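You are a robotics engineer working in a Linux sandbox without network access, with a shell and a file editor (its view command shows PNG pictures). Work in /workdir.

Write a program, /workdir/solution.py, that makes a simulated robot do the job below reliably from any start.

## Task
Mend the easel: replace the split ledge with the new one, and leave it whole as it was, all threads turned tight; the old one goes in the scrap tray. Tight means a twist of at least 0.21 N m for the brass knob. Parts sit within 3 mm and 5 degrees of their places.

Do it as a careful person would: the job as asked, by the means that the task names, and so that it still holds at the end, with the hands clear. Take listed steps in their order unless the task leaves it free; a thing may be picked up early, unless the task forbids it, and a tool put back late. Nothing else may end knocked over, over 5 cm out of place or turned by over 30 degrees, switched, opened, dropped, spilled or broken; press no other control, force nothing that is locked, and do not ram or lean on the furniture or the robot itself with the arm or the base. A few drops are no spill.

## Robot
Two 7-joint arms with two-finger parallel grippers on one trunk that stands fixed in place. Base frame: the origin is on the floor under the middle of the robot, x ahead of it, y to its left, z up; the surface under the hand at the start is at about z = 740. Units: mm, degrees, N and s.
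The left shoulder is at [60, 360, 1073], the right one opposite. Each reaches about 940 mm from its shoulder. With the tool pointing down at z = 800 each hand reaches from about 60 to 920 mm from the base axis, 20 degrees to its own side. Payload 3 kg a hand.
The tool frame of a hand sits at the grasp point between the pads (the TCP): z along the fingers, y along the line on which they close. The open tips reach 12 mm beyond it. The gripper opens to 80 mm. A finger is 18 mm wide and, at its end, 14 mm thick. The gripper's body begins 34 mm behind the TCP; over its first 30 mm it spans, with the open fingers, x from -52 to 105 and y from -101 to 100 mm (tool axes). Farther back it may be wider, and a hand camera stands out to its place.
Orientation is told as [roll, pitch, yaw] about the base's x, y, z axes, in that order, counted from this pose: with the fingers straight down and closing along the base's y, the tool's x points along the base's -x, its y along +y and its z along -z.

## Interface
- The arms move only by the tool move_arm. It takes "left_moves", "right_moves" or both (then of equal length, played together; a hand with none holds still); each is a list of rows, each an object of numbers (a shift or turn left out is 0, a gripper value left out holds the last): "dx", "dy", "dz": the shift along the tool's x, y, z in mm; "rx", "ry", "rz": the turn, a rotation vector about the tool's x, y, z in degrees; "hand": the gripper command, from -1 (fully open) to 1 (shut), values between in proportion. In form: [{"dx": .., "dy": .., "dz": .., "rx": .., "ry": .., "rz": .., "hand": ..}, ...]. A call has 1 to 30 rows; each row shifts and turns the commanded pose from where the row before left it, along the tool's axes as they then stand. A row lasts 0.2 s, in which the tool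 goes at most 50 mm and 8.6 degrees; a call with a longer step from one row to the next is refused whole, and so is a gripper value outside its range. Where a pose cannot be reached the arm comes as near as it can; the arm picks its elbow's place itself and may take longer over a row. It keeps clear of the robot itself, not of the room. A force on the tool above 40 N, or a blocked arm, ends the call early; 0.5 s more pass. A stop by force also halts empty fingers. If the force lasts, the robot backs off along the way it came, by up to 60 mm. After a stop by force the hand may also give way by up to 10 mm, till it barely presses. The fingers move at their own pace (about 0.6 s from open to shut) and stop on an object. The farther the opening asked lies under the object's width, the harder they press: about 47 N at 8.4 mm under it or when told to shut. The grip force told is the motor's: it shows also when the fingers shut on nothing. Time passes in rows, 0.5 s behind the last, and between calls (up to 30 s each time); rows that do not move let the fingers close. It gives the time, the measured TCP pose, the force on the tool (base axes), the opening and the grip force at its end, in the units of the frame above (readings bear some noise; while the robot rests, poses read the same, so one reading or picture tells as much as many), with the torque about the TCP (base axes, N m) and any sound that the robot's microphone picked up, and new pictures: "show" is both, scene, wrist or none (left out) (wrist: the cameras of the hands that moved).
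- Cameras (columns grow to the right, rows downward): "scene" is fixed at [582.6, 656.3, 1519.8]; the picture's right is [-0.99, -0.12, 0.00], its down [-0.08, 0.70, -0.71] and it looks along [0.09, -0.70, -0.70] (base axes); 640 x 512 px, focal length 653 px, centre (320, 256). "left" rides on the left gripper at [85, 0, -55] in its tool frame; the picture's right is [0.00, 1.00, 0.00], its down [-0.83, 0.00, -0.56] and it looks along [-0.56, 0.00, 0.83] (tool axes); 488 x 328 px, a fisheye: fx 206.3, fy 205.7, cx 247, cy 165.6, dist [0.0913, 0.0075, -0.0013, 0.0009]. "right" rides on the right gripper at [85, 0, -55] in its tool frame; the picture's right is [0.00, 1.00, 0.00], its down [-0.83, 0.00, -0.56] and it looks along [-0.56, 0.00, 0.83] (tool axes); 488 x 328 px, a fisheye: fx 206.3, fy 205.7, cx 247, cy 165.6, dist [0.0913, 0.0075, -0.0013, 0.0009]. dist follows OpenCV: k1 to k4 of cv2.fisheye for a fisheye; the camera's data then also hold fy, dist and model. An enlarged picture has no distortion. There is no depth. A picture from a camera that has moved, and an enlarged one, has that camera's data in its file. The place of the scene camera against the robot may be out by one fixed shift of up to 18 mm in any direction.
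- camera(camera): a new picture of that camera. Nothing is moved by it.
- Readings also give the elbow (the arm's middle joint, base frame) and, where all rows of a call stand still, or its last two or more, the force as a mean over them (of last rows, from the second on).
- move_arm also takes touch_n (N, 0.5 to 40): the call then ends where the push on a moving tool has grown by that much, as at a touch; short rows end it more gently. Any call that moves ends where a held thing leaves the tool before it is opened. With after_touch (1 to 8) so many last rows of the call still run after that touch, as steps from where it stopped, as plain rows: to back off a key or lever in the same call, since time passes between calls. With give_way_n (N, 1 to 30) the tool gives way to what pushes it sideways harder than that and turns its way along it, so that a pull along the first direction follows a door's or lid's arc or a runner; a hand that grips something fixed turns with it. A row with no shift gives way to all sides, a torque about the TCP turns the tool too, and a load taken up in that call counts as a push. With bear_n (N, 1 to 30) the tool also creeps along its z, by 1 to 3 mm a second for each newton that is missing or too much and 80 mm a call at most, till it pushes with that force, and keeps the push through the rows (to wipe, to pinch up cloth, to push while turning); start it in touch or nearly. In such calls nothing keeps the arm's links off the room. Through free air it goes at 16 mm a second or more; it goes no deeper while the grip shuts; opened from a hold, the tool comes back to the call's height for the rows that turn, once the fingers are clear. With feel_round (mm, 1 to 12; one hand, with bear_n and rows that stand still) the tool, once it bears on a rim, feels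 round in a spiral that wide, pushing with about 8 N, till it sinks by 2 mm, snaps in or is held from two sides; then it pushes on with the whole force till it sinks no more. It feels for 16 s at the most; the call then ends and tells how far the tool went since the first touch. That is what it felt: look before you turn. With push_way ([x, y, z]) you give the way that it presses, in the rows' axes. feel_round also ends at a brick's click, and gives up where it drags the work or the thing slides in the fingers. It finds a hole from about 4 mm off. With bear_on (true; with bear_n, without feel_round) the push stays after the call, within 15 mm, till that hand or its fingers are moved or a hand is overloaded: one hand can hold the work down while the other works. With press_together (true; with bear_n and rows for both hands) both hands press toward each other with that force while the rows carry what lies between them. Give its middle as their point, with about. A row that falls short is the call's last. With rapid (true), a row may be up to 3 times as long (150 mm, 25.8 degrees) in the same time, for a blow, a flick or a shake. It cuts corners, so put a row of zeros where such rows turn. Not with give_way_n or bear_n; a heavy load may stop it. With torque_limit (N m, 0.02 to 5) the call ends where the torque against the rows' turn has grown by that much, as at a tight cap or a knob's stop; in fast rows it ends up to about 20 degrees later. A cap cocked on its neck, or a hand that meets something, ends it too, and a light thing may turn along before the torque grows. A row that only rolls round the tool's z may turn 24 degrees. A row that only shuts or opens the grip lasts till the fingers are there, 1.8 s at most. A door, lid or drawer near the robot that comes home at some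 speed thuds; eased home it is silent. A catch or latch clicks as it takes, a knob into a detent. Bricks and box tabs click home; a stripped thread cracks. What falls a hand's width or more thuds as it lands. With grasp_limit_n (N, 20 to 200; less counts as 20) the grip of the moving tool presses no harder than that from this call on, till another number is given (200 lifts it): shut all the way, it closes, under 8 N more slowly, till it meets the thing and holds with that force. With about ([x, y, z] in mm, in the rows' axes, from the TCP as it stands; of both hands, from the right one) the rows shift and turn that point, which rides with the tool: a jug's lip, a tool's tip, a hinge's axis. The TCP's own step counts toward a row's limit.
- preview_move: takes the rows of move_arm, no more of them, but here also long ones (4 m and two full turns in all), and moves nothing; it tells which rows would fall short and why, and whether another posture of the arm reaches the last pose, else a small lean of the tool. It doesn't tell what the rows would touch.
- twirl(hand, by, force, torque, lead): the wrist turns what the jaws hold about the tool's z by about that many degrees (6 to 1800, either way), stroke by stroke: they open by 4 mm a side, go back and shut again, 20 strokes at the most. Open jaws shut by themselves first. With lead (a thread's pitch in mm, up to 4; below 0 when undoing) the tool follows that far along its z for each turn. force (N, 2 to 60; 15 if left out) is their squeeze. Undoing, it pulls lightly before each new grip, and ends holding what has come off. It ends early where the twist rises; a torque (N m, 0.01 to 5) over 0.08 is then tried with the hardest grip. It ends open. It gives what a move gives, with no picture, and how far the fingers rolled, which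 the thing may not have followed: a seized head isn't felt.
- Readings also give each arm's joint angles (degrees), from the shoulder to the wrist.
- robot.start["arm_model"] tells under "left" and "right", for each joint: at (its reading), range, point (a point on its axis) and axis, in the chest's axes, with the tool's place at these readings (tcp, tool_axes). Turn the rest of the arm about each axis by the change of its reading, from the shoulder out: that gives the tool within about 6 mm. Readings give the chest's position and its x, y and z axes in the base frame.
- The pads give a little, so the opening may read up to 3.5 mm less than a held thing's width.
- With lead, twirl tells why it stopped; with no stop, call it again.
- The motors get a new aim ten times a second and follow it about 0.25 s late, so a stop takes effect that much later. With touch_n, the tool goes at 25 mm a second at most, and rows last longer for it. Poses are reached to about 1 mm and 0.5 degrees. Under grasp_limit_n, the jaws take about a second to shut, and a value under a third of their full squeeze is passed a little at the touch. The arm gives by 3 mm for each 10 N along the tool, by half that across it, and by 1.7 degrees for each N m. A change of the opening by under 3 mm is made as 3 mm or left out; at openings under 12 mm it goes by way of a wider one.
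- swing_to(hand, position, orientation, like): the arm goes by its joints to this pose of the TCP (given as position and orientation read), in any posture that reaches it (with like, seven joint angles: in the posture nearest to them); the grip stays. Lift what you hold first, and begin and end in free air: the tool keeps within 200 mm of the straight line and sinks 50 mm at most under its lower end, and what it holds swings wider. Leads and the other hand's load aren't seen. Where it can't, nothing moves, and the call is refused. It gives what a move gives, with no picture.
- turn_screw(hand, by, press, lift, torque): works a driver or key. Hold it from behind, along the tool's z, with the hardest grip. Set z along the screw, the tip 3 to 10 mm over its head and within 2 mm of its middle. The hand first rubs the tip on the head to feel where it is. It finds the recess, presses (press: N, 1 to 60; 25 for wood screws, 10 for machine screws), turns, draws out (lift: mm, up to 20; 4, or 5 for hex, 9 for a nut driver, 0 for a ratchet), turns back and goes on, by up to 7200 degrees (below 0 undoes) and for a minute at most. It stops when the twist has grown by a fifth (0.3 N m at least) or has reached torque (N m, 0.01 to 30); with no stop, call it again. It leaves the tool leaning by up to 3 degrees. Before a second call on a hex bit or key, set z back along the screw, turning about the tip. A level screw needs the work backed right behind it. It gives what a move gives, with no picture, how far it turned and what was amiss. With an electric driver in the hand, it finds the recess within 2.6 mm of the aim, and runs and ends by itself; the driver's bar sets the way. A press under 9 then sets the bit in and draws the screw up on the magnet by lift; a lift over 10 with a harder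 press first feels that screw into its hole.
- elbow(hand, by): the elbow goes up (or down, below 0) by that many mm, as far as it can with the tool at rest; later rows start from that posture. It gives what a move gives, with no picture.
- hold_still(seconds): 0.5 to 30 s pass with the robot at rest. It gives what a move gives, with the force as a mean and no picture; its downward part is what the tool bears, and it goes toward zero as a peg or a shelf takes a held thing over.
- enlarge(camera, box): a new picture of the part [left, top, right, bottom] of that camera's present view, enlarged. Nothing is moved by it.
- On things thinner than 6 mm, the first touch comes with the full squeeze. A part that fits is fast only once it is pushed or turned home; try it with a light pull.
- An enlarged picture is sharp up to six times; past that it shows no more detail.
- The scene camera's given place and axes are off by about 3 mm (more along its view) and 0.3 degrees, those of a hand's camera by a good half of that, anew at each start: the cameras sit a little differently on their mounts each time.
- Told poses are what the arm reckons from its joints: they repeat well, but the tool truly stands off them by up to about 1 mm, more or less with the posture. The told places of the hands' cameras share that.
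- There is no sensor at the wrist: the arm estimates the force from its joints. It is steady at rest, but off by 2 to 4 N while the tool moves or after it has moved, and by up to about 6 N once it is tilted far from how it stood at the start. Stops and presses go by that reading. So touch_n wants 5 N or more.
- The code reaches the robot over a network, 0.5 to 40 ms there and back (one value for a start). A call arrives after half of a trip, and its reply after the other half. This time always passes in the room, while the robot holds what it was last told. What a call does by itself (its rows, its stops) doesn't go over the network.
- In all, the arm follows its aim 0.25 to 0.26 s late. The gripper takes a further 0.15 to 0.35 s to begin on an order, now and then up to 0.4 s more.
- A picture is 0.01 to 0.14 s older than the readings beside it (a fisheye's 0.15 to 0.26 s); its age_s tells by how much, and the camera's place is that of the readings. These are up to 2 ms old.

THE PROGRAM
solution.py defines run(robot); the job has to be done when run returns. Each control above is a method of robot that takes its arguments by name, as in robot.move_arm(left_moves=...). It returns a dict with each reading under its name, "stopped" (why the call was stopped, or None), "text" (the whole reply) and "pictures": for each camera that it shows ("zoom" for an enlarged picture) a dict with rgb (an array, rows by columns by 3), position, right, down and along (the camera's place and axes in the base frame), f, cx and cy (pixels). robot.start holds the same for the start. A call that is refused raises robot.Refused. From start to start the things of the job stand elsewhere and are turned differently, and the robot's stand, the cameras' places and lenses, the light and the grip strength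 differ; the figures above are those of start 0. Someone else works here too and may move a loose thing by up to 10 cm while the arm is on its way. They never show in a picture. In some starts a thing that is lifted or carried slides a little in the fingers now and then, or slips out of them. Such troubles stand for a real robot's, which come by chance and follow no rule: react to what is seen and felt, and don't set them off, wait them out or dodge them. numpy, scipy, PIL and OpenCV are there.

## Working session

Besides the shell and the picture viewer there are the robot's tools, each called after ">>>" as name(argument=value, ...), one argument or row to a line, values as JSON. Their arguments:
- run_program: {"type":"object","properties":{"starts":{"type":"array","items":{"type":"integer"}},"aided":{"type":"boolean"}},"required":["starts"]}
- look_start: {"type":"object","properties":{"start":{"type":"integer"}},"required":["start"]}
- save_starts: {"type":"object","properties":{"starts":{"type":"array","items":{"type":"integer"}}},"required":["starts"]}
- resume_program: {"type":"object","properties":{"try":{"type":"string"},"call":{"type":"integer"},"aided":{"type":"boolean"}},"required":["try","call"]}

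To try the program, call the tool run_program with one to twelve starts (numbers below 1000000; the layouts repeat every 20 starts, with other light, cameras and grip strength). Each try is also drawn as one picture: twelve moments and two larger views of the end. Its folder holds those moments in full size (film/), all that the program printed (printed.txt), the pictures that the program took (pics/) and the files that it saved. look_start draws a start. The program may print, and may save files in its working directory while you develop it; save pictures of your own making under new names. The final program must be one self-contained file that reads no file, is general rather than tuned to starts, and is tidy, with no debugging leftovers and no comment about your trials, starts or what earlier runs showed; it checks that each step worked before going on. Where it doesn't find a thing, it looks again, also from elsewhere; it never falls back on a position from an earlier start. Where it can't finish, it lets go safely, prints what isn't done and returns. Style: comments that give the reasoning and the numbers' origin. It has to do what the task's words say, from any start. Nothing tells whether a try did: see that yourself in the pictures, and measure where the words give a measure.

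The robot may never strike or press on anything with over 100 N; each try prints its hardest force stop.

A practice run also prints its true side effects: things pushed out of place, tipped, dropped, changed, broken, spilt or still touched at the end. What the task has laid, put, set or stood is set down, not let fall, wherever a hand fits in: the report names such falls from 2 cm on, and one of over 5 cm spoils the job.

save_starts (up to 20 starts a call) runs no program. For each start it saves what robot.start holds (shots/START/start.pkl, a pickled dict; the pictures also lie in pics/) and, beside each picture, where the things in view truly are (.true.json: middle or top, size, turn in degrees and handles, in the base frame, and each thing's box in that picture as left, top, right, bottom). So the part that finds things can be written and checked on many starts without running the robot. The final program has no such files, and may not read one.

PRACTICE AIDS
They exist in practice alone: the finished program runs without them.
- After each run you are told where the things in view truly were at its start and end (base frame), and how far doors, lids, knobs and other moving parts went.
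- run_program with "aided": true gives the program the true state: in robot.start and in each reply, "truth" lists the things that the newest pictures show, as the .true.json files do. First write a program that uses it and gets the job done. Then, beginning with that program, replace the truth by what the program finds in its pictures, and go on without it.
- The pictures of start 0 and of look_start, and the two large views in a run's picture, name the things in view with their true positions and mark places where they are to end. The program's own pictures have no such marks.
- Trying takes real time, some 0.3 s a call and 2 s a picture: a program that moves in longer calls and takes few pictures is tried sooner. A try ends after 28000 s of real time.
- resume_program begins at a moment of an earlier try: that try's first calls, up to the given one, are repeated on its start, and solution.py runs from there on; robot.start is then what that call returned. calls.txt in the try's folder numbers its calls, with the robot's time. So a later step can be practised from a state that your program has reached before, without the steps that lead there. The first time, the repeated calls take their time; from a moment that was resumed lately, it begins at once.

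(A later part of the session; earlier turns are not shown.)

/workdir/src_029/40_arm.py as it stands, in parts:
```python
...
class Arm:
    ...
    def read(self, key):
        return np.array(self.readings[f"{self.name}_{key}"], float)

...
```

>>> run_program(
  starts=[0,5],
  aided=true,
)

```text
start 0: the program ran to its end; ended at 250 s after 125 calls; force stops 0; side effects: none; picture: runs/031_start0/film.png
truly, at the start (base frame, mm): new ledge middle [733.0, 212.0, 760.0], turned 150.0 degrees; little canvas middle [653.0, 35.0, 844.0], turned -90.0 degrees; canvas holder middle [661.0, 35.0, 892.0], turned -90.0 degrees; crown bar middle [672.0, 35.0, 927.0], turned -90.0 degrees; brass knob middle [672.0, 90.0, 945.0], turned -90.0 degrees; brass knob middle [672.0, -20.0, 945.0], turned -90.0 degrees; split ledge middle [661.0, 35.0, 796.0], turned -90.0 degrees; easel scrap top [567.0, -200.0, 753.0], turned -90.0 degrees
truly, at the end (base frame, mm): new ledge middle [733.0, 212.0, 760.0], turned 150.0 degrees; little canvas middle [653.0, 35.0, 844.0], turned -90.0 degrees; canvas holder middle [661.0, 35.0, 892.0], turned -90.0 degrees; crown bar middle [672.0, 35.0, 927.0], turned -90.0 degrees; brass knob middle [672.0, 90.0, 945.0], turned -90.0 degrees; brass knob middle [672.0, -20.0, 945.0], turned -90.0 degrees; split ledge middle [661.0, 35.0, 796.0], turned -90.0 degrees; easel scrap top [567.0, -200.0, 753.0], turned -90.0 degrees; scrap tray middle [567.0, -200.0, 763.0], turned -90.0 degrees; easel foot middle [667.0, 35.0, 845.0], turned -90.0 degrees; repair job board middle [627.0, 35.0, 744.0], turned -90.0 degrees; shirt tray middle [922.0, 555.0, 785.0], turned -90.0 degrees; yellow shirt middle [924.0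, 559.0, 776.0], its own corners (two of the hem, then the upper outer ends) [[819.0, 544.0, 746.0], [908.0, 519.0, 746.0], [993.0, 498.0, 752.0], [853.0, 615.0, 745.0]], the middle of its top edge [1025.0, 609.0, 752.0], 21% lying open; leaflet middle [1007.0, 23.0, 873.0], turned -102.0 degrees

start 5: the program ran to its end; ended at 255 s after 128 calls; force stops 0; side effects: none; picture: runs/031_start5/film.png
truly, at the start (base frame, mm): new ledge middle [564.0, 201.0, 760.0], turned 45.0 degrees; little canvas middle [453.0, -15.0, 844.0], turned -90.0 degrees; canvas holder middle [461.0, -15.0, 892.0], turned -90.0 degrees; crown bar middle [472.0, -15.0, 927.0], turned -90.0 degrees; brass knob middle [472.0, 40.0, 945.0], turned -90.0 degrees; brass knob middle [472.0, -70.0, 945.0], turned -90.0 degrees; split ledge middle [461.0, -15.0, 796.0], turned -90.0 degrees; easel scrap top [367.0, -250.0, 753.0], turned -90.0 degrees
truly, at the end (base frame, mm): new ledge middle [564.0, 201.0, 760.0], turned 45.0 degrees; little canvas middle [453.0, -15.0, 844.0], turned -91.0 degrees; canvas holder middle [462.0, -15.0, 892.0], turned -90.0 degrees; crown bar middle [473.0, -15.0, 927.0], turned -90.0 degrees; brass knob middle [473.0, 40.0, 945.0], turned -84.0 degrees; brass knob middle [472.0, -70.0, 945.0], turned -90.0 degrees; split ledge middle [462.0, -15.0, 796.0], turned -90.0 degrees; easel scrap top [367.0, -250.0, 753.0], turned -90.0 degrees; scrap tray middle [367.0, -250.0, 763.0], turned -90.0 degrees; easel foot middle [468.0, -15.0, 845.0], turned -90.0 degrees; repair job board middle [427.0, -15.0, 744.0], turned -90.0 degrees; leaflet middle [792.0, -89.0, 873.0], turned -101.0 degrees; shirt tray middle [722.0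, 505.0, 785.0], turned -90.0 degrees; yellow shirt middle [724.0, 509.0, 776.0], its own corners (two of the hem, then the upper outer ends) [[619.0, 494.0, 746.0], [708.0, 469.0, 746.0], [793.0, 448.0, 752.0], [653.0, 565.0, 745.0]], the middle of its top edge [825.0, 559.0, 752.0], 21% lying open
```

```bash
cd /workdir && for s in 0 5; do grep -E "^(RES|\()" runs/031_start$s/log.txt | sed 's/RES //; s/  */ /g' | head -$((s==0?44:22)); done
```

```text
(-120, 280) 45
yaw -180 out 0.70 r0 -131 r -22 q5 -146 q6 37 err 1/0 el [ 201. 576. 1274.] back r -94 q5 -53
yaw -150 out 0.58 r0 -67 r 5 q5 -120 q6 42 err 1/1 el [ 227. 428. 1345.] back r -70 q5 -42
yaw -120 out 0.30 r0 -45 r 11 q5 -88 q6 57 err 1/0 el [ 247. 388. 1339.] back r -47 q5 -32
yaw -90 out -0.06 r0 -21 r 19 q5 -65 q6 72 err 1/1 el [ 277. 376. 1317.] back r -22 q5 -25
yaw -60 out -0.41 r0 5 r 30 q5 -46 q6 84 err 1/0 el [ 304. 375. 1289.] back r 5 q5 -22
yaw -30 out -0.64 r0 33 r 45 q5 -30 q6 91 err 1/0 el [ 322. 397. 1264.] back r 33 q5 -18
yaw 0 out -0.70 r0 62 r 62 q5 -15 q6 89 err 1/0 el [ 320. 429. 1259.] back r 61 q5 -16
yaw 30 out -0.58 r0 90 r 77 q5 0 q6 79 err 1/0 el [ 298. 466. 1269.] back r 90 q5 -14
yaw 60 out -0.30 r0 118 r 89 q5 16 q6 61 err 1/0 el [ 264. 486. 1295.] back r 118 q5 -11
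yaw 90 out 0.06 r0 147 r 93 q5 38 q6 40 err 1/0 el [ 232. 489. 1319.] back r 147 q5 -9
(-120, 280) -45
yaw -180 out -0.70 r0 -100 r -108 q5 -27 q6 94 err 1/0 el [ 321. 489. 1221.] back r -101 q5 -42
yaw -150 out -0.58 r0 -75 r -90 q5 -17 q6 81 err 1/0 el [ 289. 535. 1225.] back r -75 q5 -35
yaw -120 out -0.30 r0 -49 r -74 q5 -9 q6 60 err 0/0 el [ 243. 577. 1236.] back r -49 q5 -29
yaw -90 out 0.06 r0 -23 r -56 q5 -6 q6 32 err 1/0 el [ 198. 606. 1238.] back r -23 q5 -23
yaw -60 out 0.41 r0 4 r -34 q5 -8 q6 -1 err 1/1 el [ 191. 607. 1241.] back r 2 q5 -17
yaw -30 out 0.64 r0 30 r 92 q5 -133 q6 25 err 0/0 el [ 141. 672. 1126.] back r 62 q5 -64
yaw 0 out 0.70 r0 91 r 150 q5 -146 q6 42 err 0/0 el [ 190. 608. 1241.] back r 91 q5 -61
yaw 30 out 0.58 r0 119 r 163 q5 -131 q6 76 err 0/0 el [ 222. 614. 1198.] back r 128 q5 -79
yaw 120 out -0.41 r0 -141 r -136 q5 -75 q6 114 err 1/1 el [ 333. 514. 1165.] back r -141 q5 -84
yaw 150 out -0.64 r0 -112 r -115 q5 -61 q6 116 err 1/0 el [ 335. 524. 1137.] back r -111 q5 -82
(-30, 300) 45
yaw -180 out 0.71 r0 -89 r -59 q5 -142 q6 51 err 1/0 el [ 194. 657. 1096.] back r -90 q5 -78
yaw -150 out 0.60 r0 -60 r -22 q5 -129 q6 68 err 1/0 el [ 254. 591. 1198.] back r -60 q5 -76
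yaw -120 out 0.33 r0 -31 r -0 q5 -106 q6 82 err 1/0 el [ 299. 517. 1230.] back r -31 q5 -74
yaw -90 out -0.03 r0 -1 r 14 q5 -86 q6 94 err 1/0 el [ 332. 469. 1218.] back r -2 q5 -71
yaw -60 out -0.38 r0 28 r 30 q5 -69 q6 105 err 1/0 el [ 355. 445. 1185.] back r 28 q5 -68
yaw -30 out -0.63 r0 56 r 48 q5 -54 q6 112 err 0/0 el [ 366. 439. 1154.] back r 56 q5 -65
yaw 0 out -0.71 r0 85 r 70 q5 -39 q6 110 err 1/0 el [ 363. 466. 1136.] back r 85 q5 -61
yaw 30 out -0.60 r0 113 r 94 q5 -29 q6 97 err 1/0 el [ 334. 527. 1136.] back r 113 q5 -56
yaw 60 out -0.33 r0 140 r 117 q5 -26 q6 74 err 1/0 el [ 279. 593. 1138.] back r 141 q5 -52
yaw 150 out 0.63 r0 -120 r -104 q5 -120 q6 26 err 1/0 el [ 181. 663. 1081.] back r -122 q5 -70
(-30, 300) -45
yaw -180 out -0.71 r0 -92 r -108 q5 -44 q6 113 err 1/0 el [ 362. 473. 1122.] back r -93 q5 -67
yaw -150 out -0.60 r0 -64 r -82 q5 -35 q6 99 err 1/0 el [ 330. 539. 1117.] back r -65 q5 -63
yaw -120 out -0.33 r0 -36 r -59 q5 -33 q6 77 err 1/0 el [ 274. 603. 1112.] back r -36 q5 -60
yaw -90 out 0.03 r0 -8 r -34 q5 -40 q6 50 err 1/0 el [ 218. 644. 1105.] back r -8 q5 -56
yaw -60 out 0.38 r0 20 r 2 q5 -55 q6 19 err 0/0 el [ 203. 646. 1138.] back r 20 q5 -51
yaw -30 out 0.63 r0 48 r 99 q5 -126 q6 8 err 1/0 el [ 230. 617. 1180.] back r 48 q5 -48
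yaw 0 out 0.71 r0 75 r 163 q5 -143 q6 24 err 1/0 el [ 256. 516. 1282.] back r 76 q5 -44
yaw 30 out 0.60 r0 103 r 163 q5 -124 q6 60 err 1/0 el [ 260. 556. 1241.] back r 117 q5 -68
yaw 60 out 0.33 r0 147 r 163 q5 -43 q6 21 err 0/0 el [ 242. 187. 1282.] back r 103 q5 7
yaw 90 out -0.03 r0 130 r 164 q5 -17 q6 47 err 1/0 el [ 257. 176. 1258.] back r 124 q5 19
(-120, 280) 45
yaw -180 the left arm fell short of its aim
yaw -150 out 0.47 r0 -132 r -116 q5 104 q6 14 err 1/0 el [-148. 124. 1161.] back r -132 q5 68
yaw -120 out 0.15 r0 -103 r -67 q5 65 q6 43 err 1/0 el [-162. 125. 1118.] back r -104 q5 70
yaw -90 out -0.22 r0 -74 r -44 q5 50 q6 63 err 1/0 el [-101. 81. 1125.] back r -74 q5 71
yaw -60 out -0.53 r0 -45 r -23 q5 43 q6 78 err 0/0 el [ -13. 55. 1163.] back r -45 q5 73
yaw -30 out -0.69 r0 -15 r -4 q5 43 q6 88 err 1/0 el [ 72. 60. 1202.] back r -15 q5 74
yaw 0 out -0.67 r0 15 r 16 q5 48 q6 93 err 1/1 el [ 134. 91. 1243.] back r 15 q5 75
yaw 30 out -0.47 r0 44 r 34 q5 58 q6 92 err 1/0 el [ 165. 131. 1280.] back r 44 q5 76
yaw 60 out -0.15 r0 74 r 49 q5 72 q6 88 err 1/0 el [ 161. 158. 1308.] back r 74 q5 76
yaw 90 out 0.22 r0 103 r 64 q5 93 q6 83 err 0/0 el [ 124. 154. 1318.] back r 103 q5 77
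yaw 120 out 0.53 r0 133 r 74 q5 117 q6 57 err 0/0 el [ 81. 230. 1372.] back r 139 q5 66
(-120, 280) -45
yaw -150 out -0.47 r0 -101 r -119 q5 24 q6 63 err 0/0 el [ 197. 364. 1370.] back r -103 q5 23
yaw -120 out -0.15 r0 -76 r -114 q5 47 q6 55 err 0/0 el [ 167. 365. 1381.] back r -74 q5 26
yaw -90 out 0.22 r0 -48 r -113 q5 76 q6 47 err 1/0 el [ 137. 357. 1390.] back r -46 q5 29
yaw -60 out 0.53 r0 -19 r -115 q5 114 q6 39 err 0/0 el [ 108. 344. 1396.] back r -20 q5 35
yaw -30 out 0.69 r0 6 r -110 q5 157 q6 35 err 1/0 el [ 68. 271. 1387.] back r -3 q5 54
yaw 0 out 0.67 r0 24 r 2 q5 152 q6 30 err 1/0 el [-184. 149. 1121.] back r 16 q5 72
yaw 30 out 0.47 r0 45 r 69 q5 104 q6 24 err 1/0 el [-184. 147. 1117.] back r 45 q5 73
yaw 60 out 0.15 r0 74 r 111 q5 70 q6 49 err 0/1 el [-179. 137. 1077.] back r 74 q5 75
yaw 90 out -0.22 r0 104 r 133 q5 54 q6 68 err 1/0 el [-113. 83. 1090.] back r 104 q5 77
```

View /workdir/runs/031_start5/film.png

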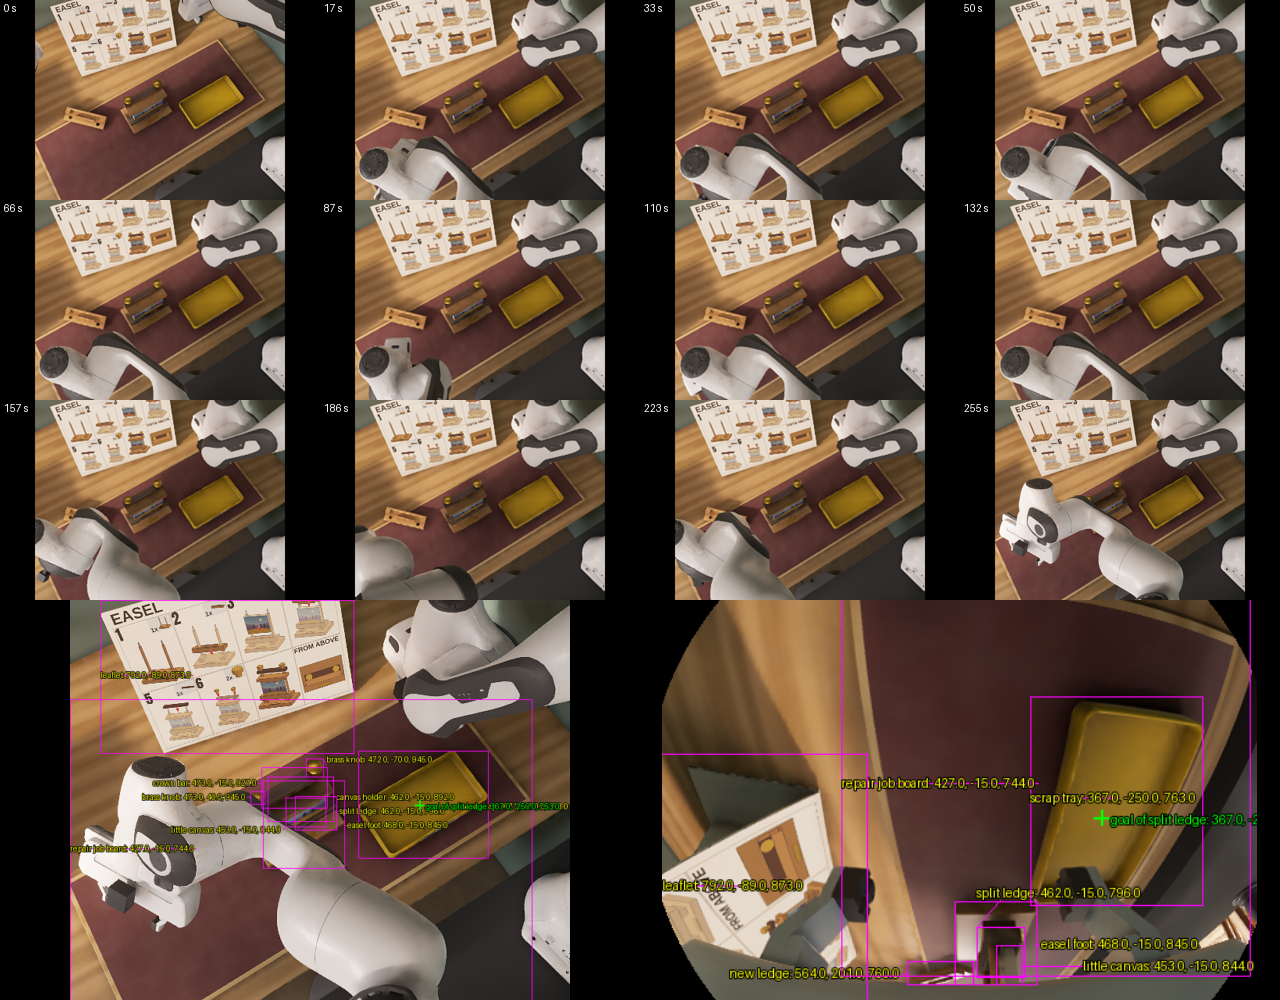

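```bash
cd /workdir && python3 - <<'EOF'
from PIL import Image
import glob,re
ims=[Image.open(f'runs/030_start106/v{n:04d}.png') for n in (285,287)]
L=open('runs/030_start101/log.txt').read().split('\n')
i=[k for k,l in enumerate(L) if 'confirm left knob' in l]
for k in i[:4]: print(L[k][:170])
ns=[int(re.match(r'#(\d+)',l)[1]) for l in L[:i[0]] if ' look ' in l][-2:]
ims+=[Image.open(f'runs/030_start101/v{n:04d}.png') for n in ns]
o=Image.new('RGB',(1400,350))
for k,im in enumerate(ims):
    w,h=im.size; o.paste(im.crop((w*.2,h*.2,w*.8,h*.8)).resize((350,350),Image.BICUBIC),(350*k,0))
o.save('dev/m.png'); print(ims[0].size)
EOF
```

```text
   confirm left knob guess [ 53.22 392.17  -1.72] [ 0.    0.   -0.15] -> [ 54.66 391.48  -9.44] [ 0.    0.   -0.15] share 0.00 borne False
   confirm left knob guess [ 53.36 392.07  -2.26] [ 0.    0.   -0.15] -> [ 54.87 391.15  -9.05] [ 0.    0.   -0.15] share 0.00 borne False
   confirm left knob guess [ 51.14 389.31  -1.44] [ 0.    0.   -0.15] -> [ 54.96 391.37  -8.71] [ 0.    0.   -0.15] share 0.00 borne False
   confirm left knob guess [ 53.57 390.43   1.62] [ 0.    0.   -0.15] -> [ 54.85 391.21  -9.22] [0.   0.   1.85] share 0.00 borne False
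(488, 488)
```

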